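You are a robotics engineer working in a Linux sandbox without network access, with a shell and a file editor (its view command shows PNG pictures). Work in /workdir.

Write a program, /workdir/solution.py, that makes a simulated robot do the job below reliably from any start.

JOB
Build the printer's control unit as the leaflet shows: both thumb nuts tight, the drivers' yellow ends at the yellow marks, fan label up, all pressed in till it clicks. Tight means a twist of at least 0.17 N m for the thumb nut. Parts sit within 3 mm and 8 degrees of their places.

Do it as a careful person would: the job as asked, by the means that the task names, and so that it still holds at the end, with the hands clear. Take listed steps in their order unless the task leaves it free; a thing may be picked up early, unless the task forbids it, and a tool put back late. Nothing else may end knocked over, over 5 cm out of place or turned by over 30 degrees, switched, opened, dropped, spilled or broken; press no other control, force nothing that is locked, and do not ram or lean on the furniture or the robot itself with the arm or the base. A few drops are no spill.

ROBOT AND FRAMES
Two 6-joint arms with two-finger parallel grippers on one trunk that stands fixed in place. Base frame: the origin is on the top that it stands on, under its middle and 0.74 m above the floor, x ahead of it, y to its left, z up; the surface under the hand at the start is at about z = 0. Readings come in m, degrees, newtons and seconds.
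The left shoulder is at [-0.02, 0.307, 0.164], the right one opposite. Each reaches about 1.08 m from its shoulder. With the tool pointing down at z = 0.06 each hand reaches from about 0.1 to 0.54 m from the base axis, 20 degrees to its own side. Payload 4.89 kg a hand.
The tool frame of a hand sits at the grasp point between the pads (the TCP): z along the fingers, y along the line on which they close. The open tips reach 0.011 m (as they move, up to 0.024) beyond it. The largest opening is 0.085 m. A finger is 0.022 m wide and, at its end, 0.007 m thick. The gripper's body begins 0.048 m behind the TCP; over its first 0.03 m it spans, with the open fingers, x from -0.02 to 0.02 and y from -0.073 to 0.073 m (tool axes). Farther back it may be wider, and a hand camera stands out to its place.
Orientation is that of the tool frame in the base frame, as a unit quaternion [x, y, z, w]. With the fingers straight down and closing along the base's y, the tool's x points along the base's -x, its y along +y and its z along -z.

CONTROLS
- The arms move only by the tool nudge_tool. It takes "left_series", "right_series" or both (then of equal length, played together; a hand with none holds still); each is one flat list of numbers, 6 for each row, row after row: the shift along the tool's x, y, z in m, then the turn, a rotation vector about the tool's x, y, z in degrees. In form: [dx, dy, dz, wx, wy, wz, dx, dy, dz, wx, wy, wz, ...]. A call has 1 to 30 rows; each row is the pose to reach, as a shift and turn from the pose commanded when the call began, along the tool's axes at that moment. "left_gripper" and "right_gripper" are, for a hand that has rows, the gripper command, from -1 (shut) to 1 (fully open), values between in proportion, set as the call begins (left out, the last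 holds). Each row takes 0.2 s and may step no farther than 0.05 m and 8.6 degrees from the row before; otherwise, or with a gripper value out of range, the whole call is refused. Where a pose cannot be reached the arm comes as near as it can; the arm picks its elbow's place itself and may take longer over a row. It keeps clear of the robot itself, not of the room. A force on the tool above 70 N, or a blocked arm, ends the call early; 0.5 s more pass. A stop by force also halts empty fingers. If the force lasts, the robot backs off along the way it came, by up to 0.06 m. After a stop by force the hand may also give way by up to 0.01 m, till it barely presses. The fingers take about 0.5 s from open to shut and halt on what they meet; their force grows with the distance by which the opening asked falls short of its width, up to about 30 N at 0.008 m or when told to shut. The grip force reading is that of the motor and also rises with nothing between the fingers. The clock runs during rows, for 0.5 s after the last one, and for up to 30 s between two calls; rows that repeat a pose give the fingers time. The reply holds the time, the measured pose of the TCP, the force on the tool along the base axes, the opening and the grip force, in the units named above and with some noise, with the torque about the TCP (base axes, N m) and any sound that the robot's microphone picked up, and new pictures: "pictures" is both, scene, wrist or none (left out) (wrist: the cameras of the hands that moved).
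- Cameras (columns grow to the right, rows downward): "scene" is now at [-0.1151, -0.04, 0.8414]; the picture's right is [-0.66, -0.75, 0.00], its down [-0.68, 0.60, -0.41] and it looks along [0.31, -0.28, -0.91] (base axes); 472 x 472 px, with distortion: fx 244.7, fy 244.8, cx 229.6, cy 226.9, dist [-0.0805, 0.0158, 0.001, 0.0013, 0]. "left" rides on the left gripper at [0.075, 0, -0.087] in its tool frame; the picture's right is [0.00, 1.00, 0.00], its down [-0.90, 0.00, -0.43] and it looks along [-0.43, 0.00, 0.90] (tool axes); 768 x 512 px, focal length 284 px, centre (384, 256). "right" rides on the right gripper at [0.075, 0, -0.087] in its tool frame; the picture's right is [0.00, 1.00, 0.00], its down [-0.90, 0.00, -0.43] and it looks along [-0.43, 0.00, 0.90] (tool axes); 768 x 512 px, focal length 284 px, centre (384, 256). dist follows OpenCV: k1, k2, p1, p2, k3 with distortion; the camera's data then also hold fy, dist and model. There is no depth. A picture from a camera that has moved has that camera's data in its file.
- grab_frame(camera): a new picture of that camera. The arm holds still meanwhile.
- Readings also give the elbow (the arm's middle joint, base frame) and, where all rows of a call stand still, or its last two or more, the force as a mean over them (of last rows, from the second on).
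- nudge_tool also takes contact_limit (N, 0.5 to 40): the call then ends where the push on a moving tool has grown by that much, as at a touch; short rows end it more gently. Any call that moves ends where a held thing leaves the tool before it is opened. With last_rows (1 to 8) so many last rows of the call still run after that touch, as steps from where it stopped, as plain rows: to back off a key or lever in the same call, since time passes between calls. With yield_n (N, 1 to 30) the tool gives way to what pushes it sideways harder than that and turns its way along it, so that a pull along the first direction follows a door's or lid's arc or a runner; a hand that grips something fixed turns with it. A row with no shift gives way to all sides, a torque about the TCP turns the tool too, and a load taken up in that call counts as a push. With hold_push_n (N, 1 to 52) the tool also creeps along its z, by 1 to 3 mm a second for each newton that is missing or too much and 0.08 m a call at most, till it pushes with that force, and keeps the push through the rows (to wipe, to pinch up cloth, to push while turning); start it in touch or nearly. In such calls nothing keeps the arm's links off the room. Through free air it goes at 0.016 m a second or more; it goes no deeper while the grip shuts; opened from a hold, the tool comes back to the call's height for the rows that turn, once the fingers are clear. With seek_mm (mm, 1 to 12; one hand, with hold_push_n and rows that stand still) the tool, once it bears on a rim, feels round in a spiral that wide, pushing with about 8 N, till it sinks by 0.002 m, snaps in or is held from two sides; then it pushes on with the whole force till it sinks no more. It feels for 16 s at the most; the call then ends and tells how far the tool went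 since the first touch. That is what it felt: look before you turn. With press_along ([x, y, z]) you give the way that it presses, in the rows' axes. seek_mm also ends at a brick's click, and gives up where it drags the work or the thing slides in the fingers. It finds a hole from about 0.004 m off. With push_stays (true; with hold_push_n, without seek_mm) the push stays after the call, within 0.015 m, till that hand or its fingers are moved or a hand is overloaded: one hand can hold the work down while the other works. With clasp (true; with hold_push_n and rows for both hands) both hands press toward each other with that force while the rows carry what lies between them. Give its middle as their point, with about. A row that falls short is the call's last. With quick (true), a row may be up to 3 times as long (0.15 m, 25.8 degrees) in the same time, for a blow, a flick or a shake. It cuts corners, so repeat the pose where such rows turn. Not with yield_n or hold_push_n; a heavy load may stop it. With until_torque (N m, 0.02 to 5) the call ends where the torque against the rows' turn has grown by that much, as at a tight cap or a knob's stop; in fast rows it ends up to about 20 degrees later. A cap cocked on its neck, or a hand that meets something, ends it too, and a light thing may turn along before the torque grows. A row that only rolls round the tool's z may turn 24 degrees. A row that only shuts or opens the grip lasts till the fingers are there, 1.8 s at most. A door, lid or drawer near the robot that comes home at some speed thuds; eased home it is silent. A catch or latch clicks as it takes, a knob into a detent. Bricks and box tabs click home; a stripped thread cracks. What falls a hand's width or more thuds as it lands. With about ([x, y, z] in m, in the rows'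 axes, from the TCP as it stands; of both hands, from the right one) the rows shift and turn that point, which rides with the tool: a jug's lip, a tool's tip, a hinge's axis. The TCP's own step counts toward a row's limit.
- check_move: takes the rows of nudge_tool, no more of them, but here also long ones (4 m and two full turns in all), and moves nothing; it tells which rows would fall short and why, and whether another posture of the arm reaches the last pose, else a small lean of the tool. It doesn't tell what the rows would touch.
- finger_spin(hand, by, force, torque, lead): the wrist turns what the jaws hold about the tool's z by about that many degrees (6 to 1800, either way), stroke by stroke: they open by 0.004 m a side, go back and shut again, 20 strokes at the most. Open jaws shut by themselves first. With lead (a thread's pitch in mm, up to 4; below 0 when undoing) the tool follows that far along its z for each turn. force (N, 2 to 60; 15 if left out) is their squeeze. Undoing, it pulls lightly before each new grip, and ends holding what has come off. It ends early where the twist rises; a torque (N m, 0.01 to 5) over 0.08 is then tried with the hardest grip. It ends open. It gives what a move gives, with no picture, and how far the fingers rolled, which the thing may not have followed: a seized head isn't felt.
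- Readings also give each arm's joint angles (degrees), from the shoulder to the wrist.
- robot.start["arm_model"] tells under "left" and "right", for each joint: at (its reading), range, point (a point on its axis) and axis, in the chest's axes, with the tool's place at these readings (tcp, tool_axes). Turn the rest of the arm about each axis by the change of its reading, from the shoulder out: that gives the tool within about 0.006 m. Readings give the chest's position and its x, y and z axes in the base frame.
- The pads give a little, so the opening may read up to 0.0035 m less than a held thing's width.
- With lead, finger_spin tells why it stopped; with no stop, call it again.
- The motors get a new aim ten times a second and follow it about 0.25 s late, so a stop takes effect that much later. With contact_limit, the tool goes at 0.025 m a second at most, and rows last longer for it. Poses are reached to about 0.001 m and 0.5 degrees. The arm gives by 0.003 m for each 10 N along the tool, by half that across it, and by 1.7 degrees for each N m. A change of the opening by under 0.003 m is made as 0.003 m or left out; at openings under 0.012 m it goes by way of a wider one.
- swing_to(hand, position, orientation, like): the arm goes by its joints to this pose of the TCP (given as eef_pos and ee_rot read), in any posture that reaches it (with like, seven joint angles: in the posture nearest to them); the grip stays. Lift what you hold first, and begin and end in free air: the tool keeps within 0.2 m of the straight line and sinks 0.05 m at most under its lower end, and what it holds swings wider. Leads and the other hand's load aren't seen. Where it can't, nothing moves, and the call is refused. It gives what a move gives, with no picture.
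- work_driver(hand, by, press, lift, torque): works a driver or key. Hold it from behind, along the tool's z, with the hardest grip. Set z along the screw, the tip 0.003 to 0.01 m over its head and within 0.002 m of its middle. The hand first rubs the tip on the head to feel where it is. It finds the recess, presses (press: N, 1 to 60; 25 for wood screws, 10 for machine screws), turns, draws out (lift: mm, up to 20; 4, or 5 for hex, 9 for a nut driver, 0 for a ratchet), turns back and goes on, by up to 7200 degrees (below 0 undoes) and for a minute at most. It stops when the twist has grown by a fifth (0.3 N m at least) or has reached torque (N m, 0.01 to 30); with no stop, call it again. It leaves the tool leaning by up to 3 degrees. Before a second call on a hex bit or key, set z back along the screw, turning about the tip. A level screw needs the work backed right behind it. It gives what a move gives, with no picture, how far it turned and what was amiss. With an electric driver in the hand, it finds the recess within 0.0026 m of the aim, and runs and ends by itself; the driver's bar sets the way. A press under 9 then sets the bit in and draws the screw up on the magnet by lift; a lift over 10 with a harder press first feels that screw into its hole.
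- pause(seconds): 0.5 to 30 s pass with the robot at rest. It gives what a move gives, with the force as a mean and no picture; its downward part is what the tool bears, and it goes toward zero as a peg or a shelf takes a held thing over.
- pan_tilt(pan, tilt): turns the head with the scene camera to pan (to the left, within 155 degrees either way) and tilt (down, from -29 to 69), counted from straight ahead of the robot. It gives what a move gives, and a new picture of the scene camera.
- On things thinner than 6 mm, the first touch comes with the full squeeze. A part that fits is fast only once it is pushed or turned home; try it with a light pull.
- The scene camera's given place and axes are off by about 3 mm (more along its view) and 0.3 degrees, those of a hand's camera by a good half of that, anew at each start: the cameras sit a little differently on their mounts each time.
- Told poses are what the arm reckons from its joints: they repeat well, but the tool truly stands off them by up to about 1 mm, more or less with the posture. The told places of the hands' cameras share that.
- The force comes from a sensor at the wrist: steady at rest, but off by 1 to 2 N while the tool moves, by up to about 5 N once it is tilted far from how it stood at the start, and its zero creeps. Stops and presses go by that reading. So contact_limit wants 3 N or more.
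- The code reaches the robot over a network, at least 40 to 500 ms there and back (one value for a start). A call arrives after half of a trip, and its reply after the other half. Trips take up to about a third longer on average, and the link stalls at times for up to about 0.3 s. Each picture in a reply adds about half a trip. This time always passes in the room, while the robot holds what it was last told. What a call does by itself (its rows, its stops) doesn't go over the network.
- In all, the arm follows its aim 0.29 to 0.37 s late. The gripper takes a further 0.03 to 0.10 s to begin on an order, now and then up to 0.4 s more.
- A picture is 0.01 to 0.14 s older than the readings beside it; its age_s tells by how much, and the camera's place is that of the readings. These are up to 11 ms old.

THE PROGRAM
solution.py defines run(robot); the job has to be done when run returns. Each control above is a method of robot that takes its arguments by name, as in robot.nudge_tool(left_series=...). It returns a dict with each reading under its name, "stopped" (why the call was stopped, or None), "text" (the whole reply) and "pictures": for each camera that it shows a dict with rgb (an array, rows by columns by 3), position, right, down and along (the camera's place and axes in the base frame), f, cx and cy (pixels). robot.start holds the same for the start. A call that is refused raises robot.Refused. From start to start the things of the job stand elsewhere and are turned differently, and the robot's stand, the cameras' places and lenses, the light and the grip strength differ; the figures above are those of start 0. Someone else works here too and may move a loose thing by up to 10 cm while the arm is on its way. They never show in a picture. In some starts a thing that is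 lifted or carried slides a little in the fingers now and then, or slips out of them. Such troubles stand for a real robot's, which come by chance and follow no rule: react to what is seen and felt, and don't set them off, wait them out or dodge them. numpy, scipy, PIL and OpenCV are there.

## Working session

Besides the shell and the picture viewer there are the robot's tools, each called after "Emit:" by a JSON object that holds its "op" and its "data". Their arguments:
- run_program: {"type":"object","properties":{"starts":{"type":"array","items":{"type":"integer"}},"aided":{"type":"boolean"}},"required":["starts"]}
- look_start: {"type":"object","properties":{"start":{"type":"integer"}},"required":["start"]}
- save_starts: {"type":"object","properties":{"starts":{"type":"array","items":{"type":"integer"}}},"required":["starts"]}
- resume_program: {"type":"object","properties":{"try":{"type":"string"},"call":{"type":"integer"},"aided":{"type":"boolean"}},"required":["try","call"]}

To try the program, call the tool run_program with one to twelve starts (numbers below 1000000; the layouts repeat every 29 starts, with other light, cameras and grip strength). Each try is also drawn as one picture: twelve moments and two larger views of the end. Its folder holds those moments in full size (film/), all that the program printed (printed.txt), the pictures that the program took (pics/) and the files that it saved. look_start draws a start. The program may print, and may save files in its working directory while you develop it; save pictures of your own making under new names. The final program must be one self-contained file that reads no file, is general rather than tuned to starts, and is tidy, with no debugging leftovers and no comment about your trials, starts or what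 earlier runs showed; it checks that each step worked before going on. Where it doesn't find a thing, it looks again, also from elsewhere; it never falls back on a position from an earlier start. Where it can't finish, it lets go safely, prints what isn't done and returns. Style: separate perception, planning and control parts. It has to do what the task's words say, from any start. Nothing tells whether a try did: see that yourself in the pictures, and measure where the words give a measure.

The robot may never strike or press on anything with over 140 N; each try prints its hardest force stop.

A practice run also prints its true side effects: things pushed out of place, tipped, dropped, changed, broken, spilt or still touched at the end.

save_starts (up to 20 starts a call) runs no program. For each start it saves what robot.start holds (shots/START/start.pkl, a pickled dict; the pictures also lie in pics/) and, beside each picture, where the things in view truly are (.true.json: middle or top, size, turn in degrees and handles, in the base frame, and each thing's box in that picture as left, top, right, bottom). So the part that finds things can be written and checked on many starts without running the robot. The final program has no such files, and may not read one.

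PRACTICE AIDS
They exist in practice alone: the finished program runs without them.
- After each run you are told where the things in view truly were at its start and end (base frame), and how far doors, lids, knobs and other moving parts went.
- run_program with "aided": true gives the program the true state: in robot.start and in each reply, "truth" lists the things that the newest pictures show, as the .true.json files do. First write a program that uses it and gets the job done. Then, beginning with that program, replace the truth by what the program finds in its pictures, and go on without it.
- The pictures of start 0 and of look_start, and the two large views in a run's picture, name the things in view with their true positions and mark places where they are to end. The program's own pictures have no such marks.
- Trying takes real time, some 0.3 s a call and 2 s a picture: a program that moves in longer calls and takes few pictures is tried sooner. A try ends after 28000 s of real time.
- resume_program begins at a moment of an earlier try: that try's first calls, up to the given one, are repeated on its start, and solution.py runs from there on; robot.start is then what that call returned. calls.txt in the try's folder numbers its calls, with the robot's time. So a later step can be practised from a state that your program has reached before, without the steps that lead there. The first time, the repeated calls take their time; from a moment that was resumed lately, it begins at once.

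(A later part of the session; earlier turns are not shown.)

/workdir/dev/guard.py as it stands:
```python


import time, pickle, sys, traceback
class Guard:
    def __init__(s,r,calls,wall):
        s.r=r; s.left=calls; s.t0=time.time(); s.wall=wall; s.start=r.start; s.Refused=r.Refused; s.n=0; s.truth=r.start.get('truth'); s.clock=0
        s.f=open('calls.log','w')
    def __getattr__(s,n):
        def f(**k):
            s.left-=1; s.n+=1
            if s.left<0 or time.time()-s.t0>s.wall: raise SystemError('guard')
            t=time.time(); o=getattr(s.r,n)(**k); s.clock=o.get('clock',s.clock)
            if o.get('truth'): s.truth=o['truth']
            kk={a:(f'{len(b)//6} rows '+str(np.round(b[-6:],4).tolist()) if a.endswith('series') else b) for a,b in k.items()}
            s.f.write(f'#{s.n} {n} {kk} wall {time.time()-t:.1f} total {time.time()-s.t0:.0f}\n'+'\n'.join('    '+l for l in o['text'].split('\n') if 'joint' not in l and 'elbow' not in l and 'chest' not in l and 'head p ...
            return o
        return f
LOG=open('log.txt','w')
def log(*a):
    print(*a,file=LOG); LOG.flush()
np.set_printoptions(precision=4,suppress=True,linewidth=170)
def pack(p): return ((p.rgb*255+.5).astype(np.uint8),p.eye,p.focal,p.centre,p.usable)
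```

View /workdir/v/a.png

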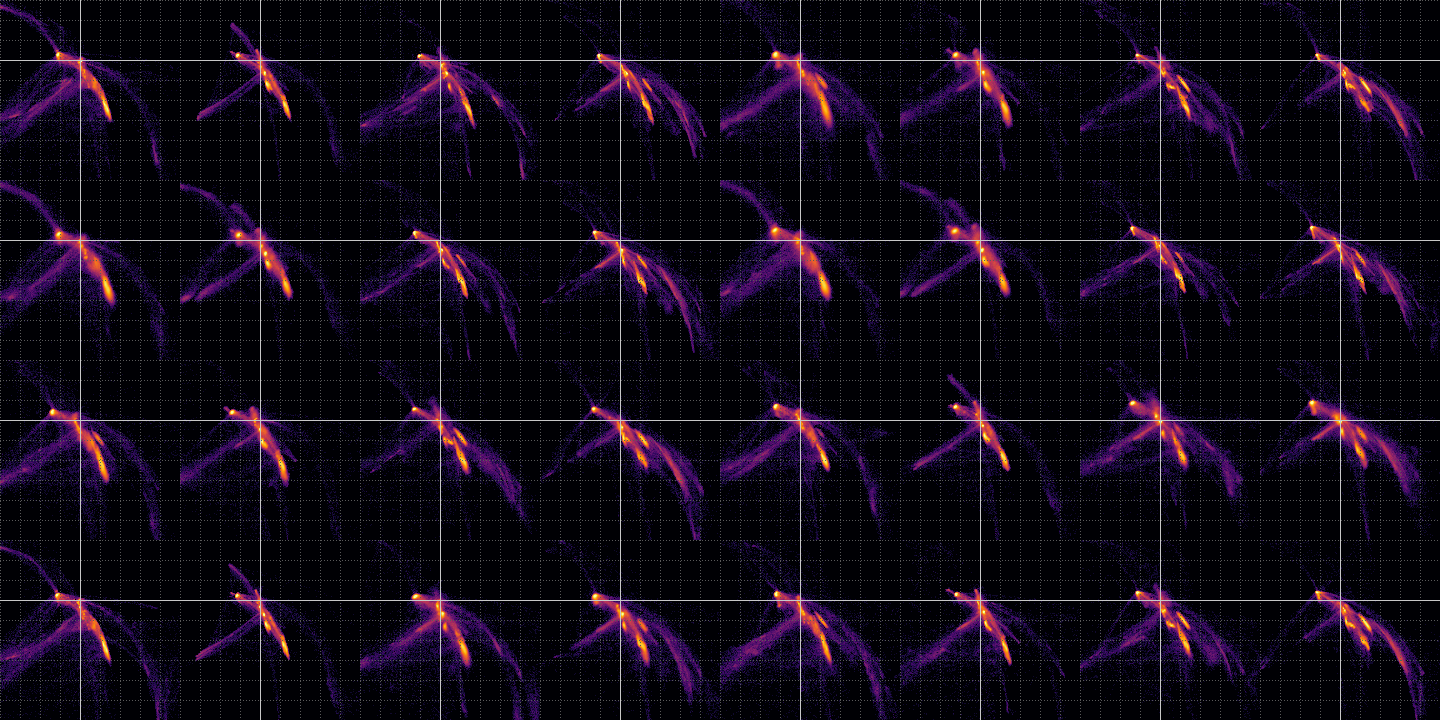

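```bash
cd /workdir && wc -l src/*.py dev/*.py && cat dev/build.sh && cat src/10_geometry.py
```

```text
   137 src/10_geometry.py
   339 src/20_models.py
   219 src/30_fit.py
    23 src/32_camera.py
     8 src/38_survey.py
   313 src/50_planning.py
   126 src/60_control.py
    96 dev/base.py
    22 dev/guard.py
    17 dev/kin_test.py
    10 dev/lib.py
    86 dev/models0.py
    63 dev/off.py
    12 dev/t1.py
    10 dev/t10.py
    40 dev/t11.py
     3 dev/t12.py
    12 dev/t13.py
    13 dev/t14.py
     7 dev/t15.py
    10 dev/t16.py
    22 dev/t2.py
    31 dev/t3.py
    16 dev/t4.py
    30 dev/t5.py
    14 dev/t6.py
    26 dev/t7.py
     7 dev/t8.py
    15 dev/t9.py
     7 dev/truth.py
     1 dev/truthtab.py
    24 dev/vw.py
    20 dev/x1.py
    31 dev/x2.py
    26 dev/x3.py
    61 dev/x4.py
    33 dev/x5.py
  1930 total
#!/bin/bash
# usage: build.sh [dev script]
cd /workdir
if [ -z "$1" ]; then cat src/*.py > solution.py; else cat src/*.py dev/guard.py "$1" > solution.py; fi
python -c "import ast;ast.parse(open('/workdir/solution.py').read())"; wc -l solution.py
import functools
import itertools
from collections import namedtuple

import cv2
import numpy as np
from scipy import ndimage
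from scipy.spatial.transform import Rotation

MM = 1e-3
DEG = np.pi / 180
UP = np.array([0.0, 0.0, 1.0])


# =============================================================================
# Geometry: poses are 4 x 4 matrices, lengths are metres, angles radians
# =============================================================================

def unit(v):
    return np.asarray(v, float) / np.linalg.norm(v)


def pose(position=(0, 0, 0), rotation=None):
    out = np.eye(4)
    out[:3, 3] = position
    if rotation is not None:
        out[:3, :3] = rotation
    return out


def turn(axis, angle):
    """Rotation about the x (0), y (1) or z (2) axis."""
    out, i, j = np.eye(3), (axis + 1) % 3, (axis + 2) % 3
    out[i, i] = out[j, j] = np.cos(angle)
    out[j, i] = np.sin(angle)
    out[i, j] = -out[j, i]
    return out


def flat_pose(x, y, z, yaw):
    return pose((x, y, z), turn(2, yaw))


def yaw_of(frame):
    return np.arctan2(frame[1, 0], frame[0, 0])


def wrap(angle):
    return (angle + np.pi) % (2 * np.pi) - np.pi


def inverse(frame):
    return pose(-frame[:3, :3].T @ frame[:3, 3], frame[:3, :3].T)


def apply(frame, points):
    return np.asarray(points) @ frame[:3, :3].T + frame[:3, 3]


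def shifted(frame, offset):
    return pose(frame[:3, 3] + offset, frame[:3, :3])


def axes_from(z, y):
    z = unit(z)
    y = unit(y - z * np.dot(y, z))
    return np.column_stack([np.cross(y, z), y, z])


def angle_between(a, b):
    return np.arccos(np.clip((np.trace(a[:3, :3].T @ b[:3, :3]) - 1) / 2, -1, 1))


def distance(a, b):
    return np.linalg.norm(a[:3, 3] - b[:3, 3])


def twisted(frame, twist, centre):
    """The frame shifted by twist[:3] and turned by twist[3:] about a point."""
    rotation = Rotation.from_rotvec(twist[3:]).as_matrix()
    return pose(centre - rotation @ centre + twist[:3], rotation) @ frame


Piece = namedtuple('Piece', 'material outline z0 z1')


def block(material, x, y, width, depth, z0, z1):
    """An upright box; all measures in mm."""
    corners = np.array([(-1, -1), (1, -1), (1, 1), (-1, 1)]) * (width / 2, depth / 2)
    return [Piece(material, (corners + (x, y)) * MM, z0 * MM, z1 * MM)]


def rod(material, x, y, radius, z0, z1, sides=12):
    """An upright round or hexagonal rod; all measures in mm."""
    angles = np.arange(sides) * 2 * np.pi / sides
    corners = radius * np.column_stack([np.cos(angles), np.sin(angles)])
    return [Piece(material, (corners + (x, y)) * MM, z0 * MM, z1 * MM)]


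def socket(material, x, y, width, depth, z0, z1, wall):
    """Four walls round an opening; all measures in mm."""
    pieces = block(material + ' floor', x, y, width - 2 * wall, depth - 2 * wall, z0, z0 + 0.3)
    for side in (-1, 1):
        pieces += block(material, x + side * (width - wall) / 2, y, wall, depth, z0, z1)
        pieces += block(material, x, y + side * (depth - wall) / 2, width - 2 * wall, wall, z0, z1)
    return pieces


class Shape:
    """Upright prisms. Faces of one material that look the same way share a shade."""

    def __init__(self, pieces):
        self.pieces = pieces
        vertices, normals, self.faces, self.shade_of, shades = [], [], [], [], {}
        for piece in pieces:
            n, first = len(piece.outline), len(vertices)
            vertices += [(x, y, z) for z in (piece.z0, piece.z1) for x, y in piece.outline]
            faces = [(range(n, 2 * n), UP)]
            if piece.z1 - piece.z0 > 0.35 * MM:
                faces.append((range(n), -UP))
                for i in range(n):
                    j = (i + 1) % n
                    dx, dy = piece.outline[j] - piece.outline[i]
                    faces.append(((i, j, n + j, n + i), unit((dy, -dx, 0))))
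            for corners, normal in faces:
                key = piece.material, tuple(np.round(normal * 2.2).astype(int))
                self.shade_of.append(shades.setdefault(key, len(shades) + 1))
                self.faces.append(first + np.array(corners))
                normals.append(normal)
        self.vertices, self.normals = np.array(vertices), np.array(normals)
        self.anchors = self.vertices[[face[0] for face in self.faces]]
        self.materials = [None] + [material.split()[0] for material, _ in shades]
        self.low, self.high = self.vertices.min(0), self.vertices.max(0)
        self.centre = (self.low + self.high) / 2
        self.radius = np.linalg.norm(self.high - self.low) / 2
        volumes = [cv2.contourArea(np.float32(p.outline / MM)) * (p.z1 - p.z0) for p in pieces]
        self.mass_centre = np.average([(*p.outline.mean(0), (p.z0 + p.z1) / 2) for p in pieces], 0, volumes)
```

```bash
cd /workdir && cat src/20_models.py
```

```text
# =============================================================================
# The kit: shapes (mm, origin under the middle), handles and places
# =============================================================================

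def placed(pieces, frame):
    """The pieces shifted and turned about z by a frame."""
    return [Piece(piece.material, piece.outline @ frame[:2, :2].T + frame[:2, 3],
                  piece.z0 + frame[2, 3], piece.z1 + frame[2, 3]) for piece in pieces]


def pin_headers(spacing, count, top):
    pieces = []
    for x in (-spacing / 2, spacing / 2):
        pieces += block('black', x, 0, 2.5, 2.54 * count, 5.9, top)
        for i in range(count):
            pieces += block('brass', x, (i - (count - 1) / 2) * 2.54, 1, 1, 0, 5.9)
    return pieces


def driver_pieces():
    return (pin_headers(12.7, 8, 8) + block('purple', 0, 0, 15.2, 20.7, 8, 9.6)
            + block('navy', 0, 2.5, 12, 12, 9.6, 23.6) + block('yellow', 0, -7.15, 9.7, 5.3, 9.6, 14.6))


def relay_pieces():
    return pin_headers(14, 4, 8.1) + block('white', 0, 0, 19.6, 15.7, 8.1, 24)


def radio_pieces():
    return (pin_headers(21, 8, 8.3) + block('black pcb', 0, 0, 24, 22, 8.3, 10)
            + block('steel', 0, 0, 16.6, 16.4, 10, 19.4) + rod('brass nut', 0, 0, 3, 19.4, 23, 6)
            + rod('black antenna', 0, 0, 4.4, 23, 37.5))


def terminal_pieces():
    pieces = block('green', 0, 0, 18.6, 12.6, 7, 20.8) + block('green plug', 0, 0, 15.2, 8.5, 0, 7)
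    for x in (-4.5, 4.5):
        pieces += rod('black', x, 0, 2, 20.8, 20.9, 8)
        pieces += block('copper', x, -4.6, 4.2, 1.6, 20.8, 21.6) + block('copper', x, 4.6, 4.2, 1.6, 20.8, 21.6)
    return pieces


def fuse_pieces(colour):
    return (block(colour, 0, 0, 5, 18.8, 6.8, 19)
            + block('steel', 0, -4.7, 0.8, 5.3, 0, 6.8) + block('steel', 0, 4.7, 0.8, 5.3, 0, 6.8))


def nut_pieces():
    return (rod('brass', 0, 0, 11.8, 8, 18, 24) + rod('brass collar', 0, 0, 7, 0, 8)
            + rod('black', 0, 0, 3, 18, 18.1))


def fan_pieces():
    pieces = (block('black', 0, 0, 50, 50, 0, 15) + rod('black well', 0, 0, 23.1, 15, 15.05, 24)
              + block('black', 0, 0, 46, 2.6, 15, 15.1) + block('black', 0, 0, 2.6, 46, 15, 15.1)
              + rod('white', 0, 0, 10.4, 15, 15.2, 24))
    for x, y in itertools.product((-20, 20), repeat=2):
        pieces += rod('black hole', x, y, 3, 15, 15.05)
    return pieces


def bridge_pieces():
    pieces = block('orange', 0, 0, 52, 128, 50, 54) + rod('open', 0, 0, 14, 54, 54.05, 16)
    for side in (-1, 1):
        pieces += block('orange', 0, side * 62, 52, 4, 8.3, 50) + block('orange', 0, side * 62, 39, 4, 0, 8.3)
        pieces += block('orange', side * 24.5, 0, 3, 120, 42, 50)
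    for x, y in itertools.product((-20, 20), repeat=2):
        pieces += rod('orange peg', x, y, 2.6, 54, 64, 8)
    return pieces


DRIVER_XS, TERMINAL_XS = (-64, -34.5, -5, 24.5, 54), (-46, -17, 12)
STUDS, POSTS = ((-78, -43), (78, 43)), ((-78, 16), (78, -43))
BOARD_TOP, SOCKET_TOP = 2, 10.2
BOARD_ON_CHASSIS = pose(np.array([-50, 0, 11]) * MM)


def board_pieces():
    def slots(x, y, spacing, length):
        return sum((socket('black', x + side * spacing / 2, y, 5, length, BOARD_TOP, SOCKET_TOP, 0.9)
                    for side in (-1, 1)), [])

    pieces = block('pcb', 0, 0, 170, 100, 0, BOARD_TOP) + slots(-52, -2, 14, 13.7) + slots(52, -2, 21, 23.2)
    for x, y in STUDS + POSTS:
        pieces += rod('brass', x, y, 5.55, BOARD_TOP, 2.05, 16) + rod('open', x, y, 2.7, BOARD_TOP, 2.1)
    for x in DRIVER_XS:
        pieces += slots(x, 31, 12.7, 23.3) + block('yellow', x, 15.6, 12, 4.8, BOARD_TOP, 2.05)
    for x in TERMINAL_XS:
        pieces += socket('green', x, -36, 20, 14, BOARD_TOP, SOCKET_TOP, 1.5)
    for colour, x in (('red', 39), ('blue', 62)):
        pieces += block(colour, x, -34, 17, 29, BOARD_TOP, 2.05)
        pieces += socket('black', x, -34, 6, 19.7, BOARD_TOP, SOCKET_TOP, 0.9)
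    pieces += block('steel', 2.5, -3.1, 34, 16, BOARD_TOP, 5)
    for fin in range(8):
        pieces += block('steel', 2.5 + (fin - 3.5) * 4.6, -3.1, 1.8, 16, 5, 27.7)
    return pieces


def fixture_pieces():
    """The studs, posts and bridge sockets, in the frame of the seated board."""
    pieces = []
    for x, y in STUDS + POSTS:
        pieces += rod('brass', x, y, 4.8, -7, 0) + rod('steel', x, y, 2.3, 0, 14 if (x, y) in STUDS else 7, 8)
    return pieces + socket('orange', 0, -62, 47, 10.2, -7, 2, 1.5) + socket('orange', 0, 62, 47, 10.2, -7, 2, 1.5)


def chassis_pieces():
    return (block('steel', 0, 0, 304, 146, 0, 4) + placed(fixture_pieces(), BOARD_ON_CHASSIS)
            + block('steel supply', 106, 8.5, 74, 114, 4, 40) + block('white', 108, -23, 61, 47, 40, 40.05)
            + block('black', 108, -58, 57, 10, 4, 17))


def resting_poses(shape, lying):
    """The ways in which a shape can lie on a table, with its centre of mass over the origin.

    They are upright, the given turns (axis, degrees) and whatever else its outline allows.
    """
    turns = [(0, 0)] + [(axis, angle * DEG) for axis, angle in lying]
    for axis in (0, 1):
        plane = [1 - axis, 2]
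        hull = cv2.convexHull(np.float32(shape.vertices[:, plane] / MM))[:, 0] * MM
        for a, b in zip(hull, np.roll(hull, -1, 0)):
            along, up = unit(b - a), np.zeros(3)
            foot = np.dot(shape.mass_centre[plane] - a, along)
            up[plane] = unit(shape.mass_centre[plane] - a - foot * along)
            if 2 * MM < foot < np.linalg.norm(b - a) - 2 * MM:
                turns.append((axis, np.arctan2(up[1] - up[0], up[2])))
    for axis, angle in turns:
        rotation = turn(axis, angle)
        x, y, _ = rotation @ shape.mass_centre
        yield pose((-x, -y, -np.min(shape.vertices @ rotation[2])), rotation)


def stands_firmly(shape, rest):
    """Whether a shape that rests like this would come back from a lean of 12 degrees."""
    points, height = apply(rest, shape.vertices), apply(rest, shape.mass_centre)[2]
    feet = cv2.convexHull(np.float32(points[points[:, 2] < 2 * MM, :2] / MM))
    return cv2.pointPolygonTest(feet, (0, 0), True) * MM > height * np.tan(12 * DEG)


Handle = namedtuple('Handle', 'axis low high')


def handles(axes, x, y, width, depth, z0, z1):
    """A box (mm) that the fingers may pinch along each of the named axes."""
    low, high = np.array([x - width / 2, y - depth / 2, z0]), np.array([x + width / 2, y + depth / 2, z1])
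    return [Handle('xy'.index(axis), low * MM, high * MM) for axis in axes]


class Kind:
    """A kind of part. It looks the same in `symmetry` turns about its z. When it goes into its
    place it sinks by `travel`, and the fingers have to stay `floor` above its foot (both mm)."""

    def __init__(self, name, pieces, grips=(), symmetry=1, travel=0, floor=0, lying=()):
        self.name, self.shape, self.handles = name, Shape(pieces), grips
        self.travel, self.floor = travel * MM, floor * MM
        self.twins = [flat_pose(0, 0, 0, 2 * np.pi * i / symmetry) for i in range(symmetry)]
        self.rests = []
        for rest in resting_poses(self.shape, lying):
            if all((rest @ twin)[2, :3] @ other[2, :3] < 0.95 for twin in self.twins for other in self.rests):
                self.rests.append(rest)
        if self.shape.radius > 90 * MM:
            del self.rests[1:]
        self.firm_rests = [rest for rest in self.rests if stands_firmly(self.shape, rest)]


CHASSIS = Kind('chassis', chassis_pieces())
BOARD = Kind('board', board_pieces(), handles('y', 2.5, -3.1, 34, 16, 12, 27.7), 1, 14, 13)
NUT = Kind('thumb nut', nut_pieces(), handles('x', 0, 0, 23.6, 23.6, 8, 18), 12, 12, 10.5)
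DRIVER = Kind('driver', driver_pieces(), handles('xy', 0, 2.5, 12, 12, 9.6, 23.6), 1, 5.9, 7.5)
RADIO = Kind('radio', radio_pieces(), handles('xy', 0, 0, 16.6, 16.4, 10, 19.4) + handles('x', 0, 0, 24, 21, 5.9, 10),
             2, 5.9, 7.5, [(0, 100)])
RELAY = Kind('relay', relay_pieces(), handles('xy', 0, 0, 19.6, 15.7, 8.1, 24), 2, 5.9, 7.5)
TERMINAL = Kind('terminal block', terminal_pieces(), handles('xy', 0, 0, 18.6, 12.6, 7, 20.8), 2, 7, 8.5)
RED_FUSE, BLUE_FUSE = (Kind(colour + ' fuse', fuse_pieces(colour), handles('xy', 0, 0, 5, 18.8, 6.8, 19), 2, 6.8, 2)
                       for colour in ('red', 'blue'))
BRIDGE = Kind('fan bridge', bridge_pieces(),
              handles('x', 0, 0, 52, 24, 42, 54) + handles('y', 0, -62, 52, 4, 8.3, 42)
              + handles('y', 0, 62, 52, 4, 8.3, 42), 2, 8.3, 12)
FAN = Kind('fan', fan_pieces(), handles('xy', 0, 0, 50, 50, 0, 15), 4, 10, 2.5)

Step = namedtuple('Step', 'kind seat')


def step(kind, x, y, z):
    """A part and its place in the frame of the seated board (mm)."""
    return Step(kind, pose(np.array([x, y, z]) * MM))


LEAFLET = ([step(BOARD, 0, 0, 0)] + [step(NUT, x, y, BOARD_TOP) for x, y in STUDS]
           + [step(DRIVER, x, 31, SOCKET_TOP - 5.9) for x in DRIVER_XS]
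           + [step(RADIO, 52, -2, SOCKET_TOP - 5.9), step(RELAY, -52, -2, SOCKET_TOP - 5.9)]
           + [step(TERMINAL, x, -36, SOCKET_TOP - 7) for x in TERMINAL_XS]
           + [step(RED_FUSE, 39, -34, SOCKET_TOP - 6.8), step(BLUE_FUSE, 62, -34, SOCKET_TOP - 6.8)]
           + [step(BRIDGE, 0, 0, -6.3), step(FAN, 0, 0, 47.7)])


# =============================================================================
# The robot: gripper geometry and arm kinematics
# =============================================================================

PAD_WIDTH, PAD_LENGTH, PAD_THICKNESS, PAD_CORNER, FULL_GAP = 22 * MM, 37.5 * MM, 6.5 * MM, 3.5 * MM, 85 * MM
SIDEWAYS = pose(rotation=np.array([[0, 0, 1], [1, 0, 0], [0, 1, 0]]))
FACE_ON = pose(rotation=np.array([[0, 1, 0], [0, 0, 1], [1, 0, 0]]))


def fingertip_reach(gap):
    """How far the fingertips stand beyond the TCP at this opening."""
    return np.sqrt(0.0575 ** 2 - (0.037 - (FULL_GAP - gap) / 2) ** 2) - 0.033


def pad_outline(tip):
    """The face of a pad as (z, x) corners in the tool frame."""
    half, c = PAD_WIDTH / 2, PAD_CORNER
    side = [(tip - PAD_LENGTH, half), (tip - c, half), (tip - 0.3 * c, half - 0.3 * c), (tip, half - c)]
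    return np.array([(z, -x) for z, x in side] + side[::-1])


def pads_shape(gap):
    """Both pads, to be drawn at tool @ FACE_ON."""
    outline, pieces = pad_outline(fingertip_reach(gap)), []
    for side in (-1, 1):
        for material, depths in (('pad', (0, 1.3 * MM)), ('finger', (1.3 * MM, PAD_THICKNESS))):
            pieces.append(Piece(f'{material} {side}', outline, *sorted(side * (gap / 2 + np.array(depths)))))
    return Shape(pieces)


def linkage_shape(gap):
    """The palm and the links that carry the pads, to be drawn at tool @ SIDEWAYS."""
    inner, tip = gap / 2 / MM, fingertip_reach(gap) / MM
    knuckle = 68 if inner < 30 else 72
    outlines = [(8, [(inner + 6, tip - 5), (inner + 11, tip - 9), (inner + 14, tip - 22), (inner + 14, tip - 40),
                     (inner + 6, tip - 40)]),
                (14, [(inner, tip - 37), (inner + 11, tip - 36), (inner + 27, tip - 43), (inner + 27, tip - 56),
                      (inner, tip - 50)]),
                (14, [(inner + 20, tip - 44), (inner + 33, tip - 47), (knuckle, -68), (knuckle - 2, -96), (42, -96)]),
                (20, [(inner + 5, tip - 41), (inner + 17, tip - 44), (20, -86), (5, -82), (inner + 2, tip - 50)]),
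                (20, [(0, -48), (25, -50), (42, -80), (0, -96)])]
    return Shape([Piece('link', cv2.convexHull(np.float32(outline) * np.float32((side, 1)))[:, 0] * MM,
                        -half * MM, half * MM) for half, outline in outlines for side in (-1, 1)])


def edge_points(shape, spacing):
    """Points along all edges of a shape."""
    points = []
    for piece in shape.pieces:
        rim = np.vstack([np.linspace(a, b, int(np.linalg.norm(b - a) / spacing) + 1, endpoint=False)
                         for a, b in zip(piece.outline, np.roll(piece.outline, -1, 0))])
        for z in np.linspace(piece.z0, piece.z1, int((piece.z1 - piece.z0) / spacing) + 2):
            corners = rim if z in (piece.z0, piece.z1) else piece.outline
            points.append(np.column_stack([corners, np.full(len(corners), z)]))
    return np.vstack(points)


def housing_points():
    """The gripper's housing, the camera on its stalk and the box opposite, in the tool frame."""
    pieces = block('box', -44, 0, 28, 28, -121, -87) + block('stalk', 55, 0, 36, 10, -125, -108)
    for z in range(-105, -280, -25):
        pieces += rod('housing', 0, 0, 38, z - 12, z, 20)
    camera = apply(pose((0.08, 0, -0.101), turn(1, -25 * DEG)),
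                   edge_points(Shape(block('camera', 0, 0, 24, 24, -12, 12)), 9 * MM))
    return np.vstack([edge_points(Shape(pieces), 13 * MM), camera])


@functools.cache
def gripper_points(gap_mm):
    """Points on the pads, and points on the rest of the gripper, in the tool frame."""
    pads = apply(FACE_ON, edge_points(pads_shape(gap_mm * MM), 2.5 * MM))
    links = apply(SIDEWAYS, edge_points(linkage_shape(gap_mm * MM), 10 * MM))
    return pads, np.vstack([links, housing_points()])


class Chain:
    """The kinematics of one arm, with its elbow up and its wrist not flipped."""
    UPPER, FORE, DROP, OFFSET, TOOL = 0.425, 0.392, 0.1, 0.134, 0.242

    def __init__(self, name, start):
        model = start['arm_model'][name]
        self.side = 1 if name == 'right' else -1
        self.shoulder = np.add(start['chest position'], model['point'][0])
        self.limits = np.delete(model['range'], 2, 0) * DEG
        self.flange = np.array([[-1, 0, 0], [0, 0, self.side], [0, self.side, 0]])

    def _joints_in_plane(self, q):
        """The elbow, the forearm's end and the wrist centre as (outward, sideways, up)."""
        pitch = q[1] + q[2] - q[3]
        elbow = self.UPPER * np.array([np.sin(q[1]), 0, np.cos(q[1])])
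        end = elbow + self.FORE * np.array([np.sin(q[1] + q[2]), 0, np.cos(q[1] + q[2])])
        return elbow, end, end + (self.DROP * np.cos(pitch), self.side * self.OFFSET, -self.DROP * np.sin(pitch))

    def tool(self, q):
        plane = turn(2, self.side * q[0])
        rotation = plane @ turn(1, q[1] + q[2] - q[3]) @ turn(0, -self.side * q[4]) @ turn(1, q[5]) @ self.flange
        wrist = self.shoulder + plane @ self._joints_in_plane(q)[2]
        return pose(wrist + self.TOOL * rotation[:, 2], rotation)

    def solve(self, frame, margin=0.0):
        """The joint angles for a pose of the tool, or None."""
        wrist = frame[:3, 3] - self.TOOL * frame[:3, 2] - self.shoulder
        outward_squared = wrist[0] ** 2 + wrist[1] ** 2 - self.OFFSET ** 2
        if outward_squared < 0.07 ** 2:
            return None
        outward = np.sqrt(outward_squared)
        heading = wrap(np.arctan2(wrist[1], wrist[0]) - np.arctan2(self.side * self.OFFSET, outward))
        local = turn(2, -heading) @ frame[:3, :3]
        bend, pitch = np.arccos(np.clip(self.side * local[1, 2], -1, 1)), np.arctan2(-local[0, 2], -local[2, 2])
        x, z = outward - self.DROP * np.cos(pitch), wrist[2] + self.DROP * np.sin(pitch)
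        cosine = (x * x + z * z - self.UPPER ** 2 - self.FORE ** 2) / (2 * self.UPPER * self.FORE)
        if not -0.93 < cosine < 0.95 or not 15 * DEG < bend < 165 * DEG:
            return None
        elbow = np.arccos(cosine)
        lift = np.arctan2(x, z) - np.arctan2(self.FORE * np.sin(elbow), self.UPPER + self.FORE * cosine)
        roll = (turn(1, pitch) @ turn(0, -self.side * bend)).T @ local @ self.flange.T
        q = np.array([self.side * heading, lift, elbow, (lift + elbow - pitch + np.pi / 2) % (2 * np.pi) - np.pi / 2,
                      bend, np.arctan2(roll[0, 2], roll[0, 0])])
        return q if np.all(q > self.limits[:, 0] + margin) and np.all(q < self.limits[:, 1] - margin) else None

    def spheres(self, q):
        """Rows of (x, y, z, radius) round the base and upper arm, the forearm, the wrist and the hand."""
        def row(a, b, count, radius):
            share = np.arange(count)[:, None] / (count - 1)
            return np.column_stack([a + share * np.subtract(b, a), np.full(count, radius)])

        def moved(frame, *rows):
            rows = np.vstack(rows)
            return np.column_stack([apply(frame, rows[:, :3]), rows[:, 3]])

        elbow, end, wrist = self._joints_in_plane(q)
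        plane, aside = pose(self.shoulder, turn(2, self.side * q[0])), np.array([0, self.side * self.OFFSET, 0])
        return (moved(plane, row((0, 0, -0.13), (0, 0, 0), 4, 0.075), row(0.4 * aside, 1.15 * aside, 3, 0.072),
                      row(aside, elbow + aside, 10, 0.072)),
                moved(plane, row(elbow, end, 10, 0.06)),
                moved(plane, row(end, end + aside, 4, 0.058), row(end + aside, wrist, 3, 0.05)),
                moved(self.tool(q), row((0, 0, -0.27), (0, 0, -0.11), 5, 0.045),
                      row((0.08, 0, -0.1), (-0.045, 0, -0.1), 2, 0.036),
                      row((0, -0.062, -0.085), (0, -0.046, 0), 3, 0.034),
                      row((0, 0.062, -0.085), (0, 0.046, 0), 3, 0.034)))
```

```bash
cd /workdir && cat src/30_fit.py src/32_camera.py src/38_survey.py
```

```text
# =============================================================================
# Perception: pictures, drawing shapes into them and fitting their poses
# =============================================================================

class Picture:
    """A pinhole picture with the pose of its camera (x right, y down, z along)."""

    def __init__(self, rgb, eye, focal, centre, usable=None):
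        self.rgb, self.eye, self.focal, self.centre = rgb, eye, focal, np.asarray(centre, float)
        self.usable = np.ones(rgb.shape[:2], bool) if usable is None else usable
        self.size = np.array(rgb.shape[1::-1])

    @classmethod
    def from_reply(cls, data):
        rgb, focal, centre = np.asarray(data['rgb']), data['f'], (data['cx'], data['cy'])
        usable = None
        if data.get('dist') is not None:
            lens = np.array([[focal, 0, centre[0]], [0, data.get('fy', focal), centre[1]], [0, 0, 1]])
            ideal = np.array([[focal, 0, centre[0]], [0, focal, centre[1]], [0, 0, 1]])
            u, v = cv2.initUndistortRectifyMap(lens, np.asarray(data['dist'], float), None, ideal,
                                               rgb.shape[1::-1], cv2.CV_32FC1)
            usable = (u >= 0) & (v >= 0) & (u <= rgb.shape[1] - 1) & (v <= rgb.shape[0] - 1)
            rgb = cv2.remap(rgb, u, v, cv2.INTER_CUBIC, borderMode=cv2.BORDER_REPLICATE)
        eye = pose(data['position'], axes_from(data['along'], np.asarray(data['down'], float)))
        return cls(rgb.astype(np.float32) / 255, eye, focal, np.array(centre) - 0.5, usable)

    def reduced(self, factor):
        if factor == 1:
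            return self
        size = self.size // factor
        cut = np.s_[:size[1] * factor, :size[0] * factor]
        rgb = cv2.resize(self.rgb[cut], size, interpolation=cv2.INTER_AREA)
        usable = cv2.resize(self.usable[cut].astype(np.float32), size, interpolation=cv2.INTER_AREA)
        return Picture(rgb, self.eye, self.focal / factor, (self.centre + 0.5) / factor - 0.5, usable > 0.99)

    def project(self, points):
        local = apply(inverse(self.eye), points)
        return self.centre + self.focal * local[..., :2] / np.maximum(local[..., 2:], 5 * MM)

    def rays(self, pixels):
        local = (np.asarray(pixels) - self.centre) / self.focal
        return np.concatenate([local, np.ones_like(local[..., :1])], -1) @ self.eye[:3, :3].T

    def on_level(self, pixels, z):
        """The points at height z that these pixels show."""
        rays = self.rays(pixels)
        return self.eye[:3, 3] + rays * (z - self.eye[2, 3]) / np.minimum(rays[..., 2:], -1e-3)

    def shows(self, points):
        pixels = np.round(self.project(points)).astype(int)
        inside = np.all((pixels >= 0) & (pixels < self.size), -1)
        pixels = np.clip(pixels, 0, self.size - 1)
        return inside & self.usable[pixels[..., 1], pixels[..., 0]]

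    def window(self, shape, frame, margin, clip=True):
        """Left, top, right and bottom of the pixels round a shape."""
        pixels = self.project(apply(frame, shape.vertices))
        low = np.floor(pixels.min(0)).astype(int) - margin
        high = np.ceil(pixels.max(0)).astype(int) + margin + 1
        if clip:
            low, high = np.clip(low, 0, self.size), np.clip(high, 0, self.size)
        return (*low, *high)

    def draw(self, shape, frame, window, fine=1):
        """Shade numbers and inverse depths of a shape, with fine x fine samples a pixel."""
        left, top, right, bottom = window
        size = np.array([right - left, bottom - top]) * fine
        shades, nearness = np.zeros(size[::-1], np.uint8), np.zeros(size[::-1], np.float32)
        local = inverse(self.eye) @ frame
        points, normals = apply(local, shape.vertices), shape.normals @ local[:3, :3].T
        offsets = np.sum(normals * apply(local, shape.anchors), 1)
        focal, centre = self.focal * fine, (self.centre - (left, top) + 0.5) * fine - 0.5
        near = 1 / np.maximum(points[:, 2], 5 * MM)
        pixels = centre + focal * points[:, :2] * near[:, None]
        columns = ((np.arange(size[0]) - centre[0]) / focal).astype(np.float32)
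        rows = ((np.arange(size[1]) - centre[1]) / focal).astype(np.float32)[:, None]
        for index in np.flatnonzero(offsets < -1e-4):
            face = shape.faces[index]
            corners = pixels[face]
            u0, v0 = np.maximum(corners.min(0), 0).astype(int)
            u1, v1 = np.minimum(corners.max(0) + 2, size).astype(int)
            if u1 <= u0 or v1 <= v0:
                continue
            inside = np.zeros((v1 - v0, u1 - u0), np.uint8)
            cv2.fillConvexPoly(inside, np.round((corners - (u0, v0)) * 16).astype(np.int32), 1, shift=4)
            a, b, c = (normals[index] / offsets[index]).tolist()
            plane = np.minimum(a * columns[u0:u1] + (b * rows[v0:v1] + c), float(near[face].max()))
            front = (plane > nearness[v0:v1, u0:u1]) & (inside > 0)
            nearness[v0:v1, u0:u1][front] = plane[front]
            shades[v0:v1, u0:u1][front] = shape.shade_of[index]
        return shades, nearness

    def covered_by(self, shape, frame, margin):
        """The pixels that show a shape or lie within a margin of it."""
        shades, _ = self.draw(shape, frame, (0, 0, *self.size))
        return cv2.dilate(shades, disc(margin)) > 0


def blur(image, sigma):
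    return cv2.GaussianBlur(image, (0, 0), sigma, borderType=cv2.BORDER_REPLICATE)


def local_mean(image, weight, sigma):
    return blur(image * weight[..., None], sigma) / (blur(weight, sigma)[..., None] + 1e-12)


class Overlay:
    """A shape drawn over a picture, each shade in the colour that the picture has there."""
    FINE, SOFTNESS, DETAIL = 3, 1.05, 3.0

    def __init__(self, picture, shape, frame):
        self.picture, self.shape = picture, shape
        self.window = left, top, right, bottom = picture.window(shape, frame, 9)
        self.empty = min(right - left, bottom - top) < 12
        if self.empty:
            return
        self.seen = blur(picture.rgb[top:bottom, left:right], 0.6)
        self.usable = picture.usable[top:bottom, left:right].astype(np.float32)
        fine, nearness = picture.draw(shape, frame, self.window, self.FINE)
        middle = np.s_[self.FINE // 2::self.FINE, self.FINE // 2::self.FINE]
        self.shades = fine[middle]
        self.nearness = cv2.dilate(np.ascontiguousarray(nearness[middle]), np.ones((5, 5)))
        self.active = (self.nearness > 0) & (self.usable > 0)
        self.empty = self.active.sum() < 30
        if self.empty:
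            return
        outside = self.usable * (self.nearness == 0)
        self.ground = local_mean(self.seen, outside + np.float32(1e-4) * self.usable, 2.5)
        self.colours = np.zeros((len(shape.materials), 3), np.float32)
        self.colours += self._shade_means(self.seen)
        for _ in range(2):
            self.colours = np.clip(self.colours + self._shade_means(self.seen - self.paint(fine)), 0, 1)
        self.painted = self.paint(fine)
        self.residual = self.detail(self.seen - self.painted)[self.active]

    def _shade_means(self, image):
        shades, weight, count = self.shades.ravel(), self.usable.ravel(), len(self.colours)
        sums = [np.bincount(shades, image[..., i].ravel() * weight, count) for i in range(3)]
        area = np.bincount(shades, weight, count)
        fallback = image[self.active].mean(0)
        return ((np.column_stack(sums) + 0.01 * fallback) / (area[:, None] + 0.01)).astype(np.float32)

    def paint(self, fine):
        table = np.zeros((256, 4), np.float32)
        table[1:len(self.colours), :3], table[0, 3] = self.colours[1:], 1
        layers = cv2.resize(np.take(table, fine, 0), self.seen.shape[1::-1], interpolation=cv2.INTER_AREA)
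        layers = blur(layers, self.SOFTNESS)
        return layers[..., :3] + layers[..., 3:] * self.ground

    def detail(self, image):
        return image - local_mean(image, self.usable + np.float32(1e-4), self.DETAIL)

    def likeness(self):
        """How well the drawn edges match those in the picture, from -1 to 1."""
        if self.empty:
            return 0.0
        seen, painted = self.detail(self.seen)[self.active], self.detail(self.painted)[self.active]
        return float(np.sum(seen * painted) / np.sqrt(np.sum(seen ** 2) * np.sum(painted ** 2) + 1e-12))

    def slopes(self, twists, centre):
        """How the drawing changes under each of these twists of the shape."""
        rows, columns = np.nonzero(self.active)
        pixels = np.column_stack([columns + self.window[0], rows + self.window[1]])
        points = self.picture.eye[:3, 3] + self.picture.rays(pixels) / self.nearness[self.active][:, None]
        along_u = cv2.Sobel(self.painted, -1, 1, 0, ksize=1, scale=0.5)[self.active]
        along_v = cv2.Sobel(self.painted, -1, 0, 1, ksize=1, scale=0.5)[self.active]
        change, out = np.zeros_like(self.seen), []
        for twist in twists:
            moved = points + 1e-5 * (twist[:3] + np.cross(twist[3:], points - centre))
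            flow = (self.picture.project(moved) - pixels) / 1e-5
            change[self.active] = -along_u * flow[:, :1] - along_v * flow[:, 1:]
            out.append(self.detail(change)[self.active].ravel())
        return np.column_stack(out).astype(float)

    def weights(self):
        size = np.sum(self.residual ** 2, 1)
        scale = max(2.5 * np.mean(size), 1e-5)
        return np.repeat(1 / (scale + size), 3)


def freedoms(rotation, shifts, turns):
    """Twists along and about three axes, each as large as is to be expected (mm, degrees)."""
    twists = np.zeros((6, 6))
    twists[:3, :3] = (rotation * shifts).T * MM
    twists[3:, 3:] = (rotation * turns).T * DEG
    return twists[np.any(twists, 1)]


ON_TABLE = freedoms(np.eye(3), (8, 8, 0), (0, 0, 12))
ON_SUPPORT = freedoms(np.eye(3), (8, 8, 1), (0, 0, 12))


def fit_pose(shape, pictures, guess, twists, reductions=(2, 1), rounds=6):
    """Move a shape along the given twists till its edges lie on those in the pictures.

    Returns the pose and its likeness.
    """
    centre, amounts, frame, overlays = apply(guess, shape.centre), np.zeros(len(twists)), guess, []
    for factor in reductions:
        views = [picture.reduced(factor) for picture in pictures]
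        for _ in range(rounds):
            overlays = [Overlay(view, shape, frame) for view in views]
            normal, pull, sweep = np.eye(len(twists)), -amounts, 0.0
            for overlay in overlays:
                if not overlay.empty:
                    slopes = overlay.slopes(twists, centre)
                    weighted = slopes.T * overlay.weights() / 4
                    normal, pull = normal + weighted @ slopes, pull + weighted @ overlay.residual.ravel()
            step = 1.3 * np.linalg.solve(normal, pull)
            amounts = amounts + step
            before, frame = frame, twisted(guess, amounts @ twists, centre)
            for view in views:
                moves = view.project(apply(frame, shape.vertices)) - view.project(apply(before, shape.vertices))
                sweep = max(sweep, np.abs(moves).max())
            if sweep < 0.08:
                break
    return frame, float(np.mean([overlay.likeness() for overlay in overlays]))


def disc(radius):
    return cv2.getStructuringElement(cv2.MORPH_ELLIPSE, (2 * radius + 1, 2 * radius + 1))


class HandCamera:
    """Where a hand camera truly sits on its gripper, as told by the pads in its picture."""

    def __init__(self, picture, tool, gap):
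        self.told_mount = inverse(tool) @ picture.eye
        picture.usable = ~picture.covered_by(linkage_shape(gap), tool @ SIDEWAYS, 0)
        twists = freedoms(tool[:3, :3], (2, 2, 2), (0, 0, 0))
        pads, self.likeness = fit_pose(pads_shape(gap), [picture], tool @ FACE_ON, twists, (3, 2, 1))
        self.error = inverse(picture.eye) @ (tool @ FACE_ON) @ inverse(pads) @ picture.eye
        self.mount = self.told_mount @ self.error

    def corrected(self, picture, tool, gap):
        """The picture with its camera's true place and with the gripper left out."""
        picture.eye = picture.eye @ self.error
        picture.usable = ~(picture.covered_by(linkage_shape(gap), tool @ SIDEWAYS, 4)
                           | picture.covered_by(pads_shape(gap), tool @ FACE_ON, 2))
        return picture


MAP_LOW, MAP_CELL, MAP_SHAPE = np.array([-0.3, -1.2]), 4 * MM, (290, 480)
WORK_LOW, WORK_HIGH = np.array([0.0, -1.0]), np.array([0.72, 0.45])


def inside_work_area(points, margin=0.0):
    return np.all((points[..., :2] > WORK_LOW + margin) & (points[..., :2] < WORK_HIGH - margin), -1)
```

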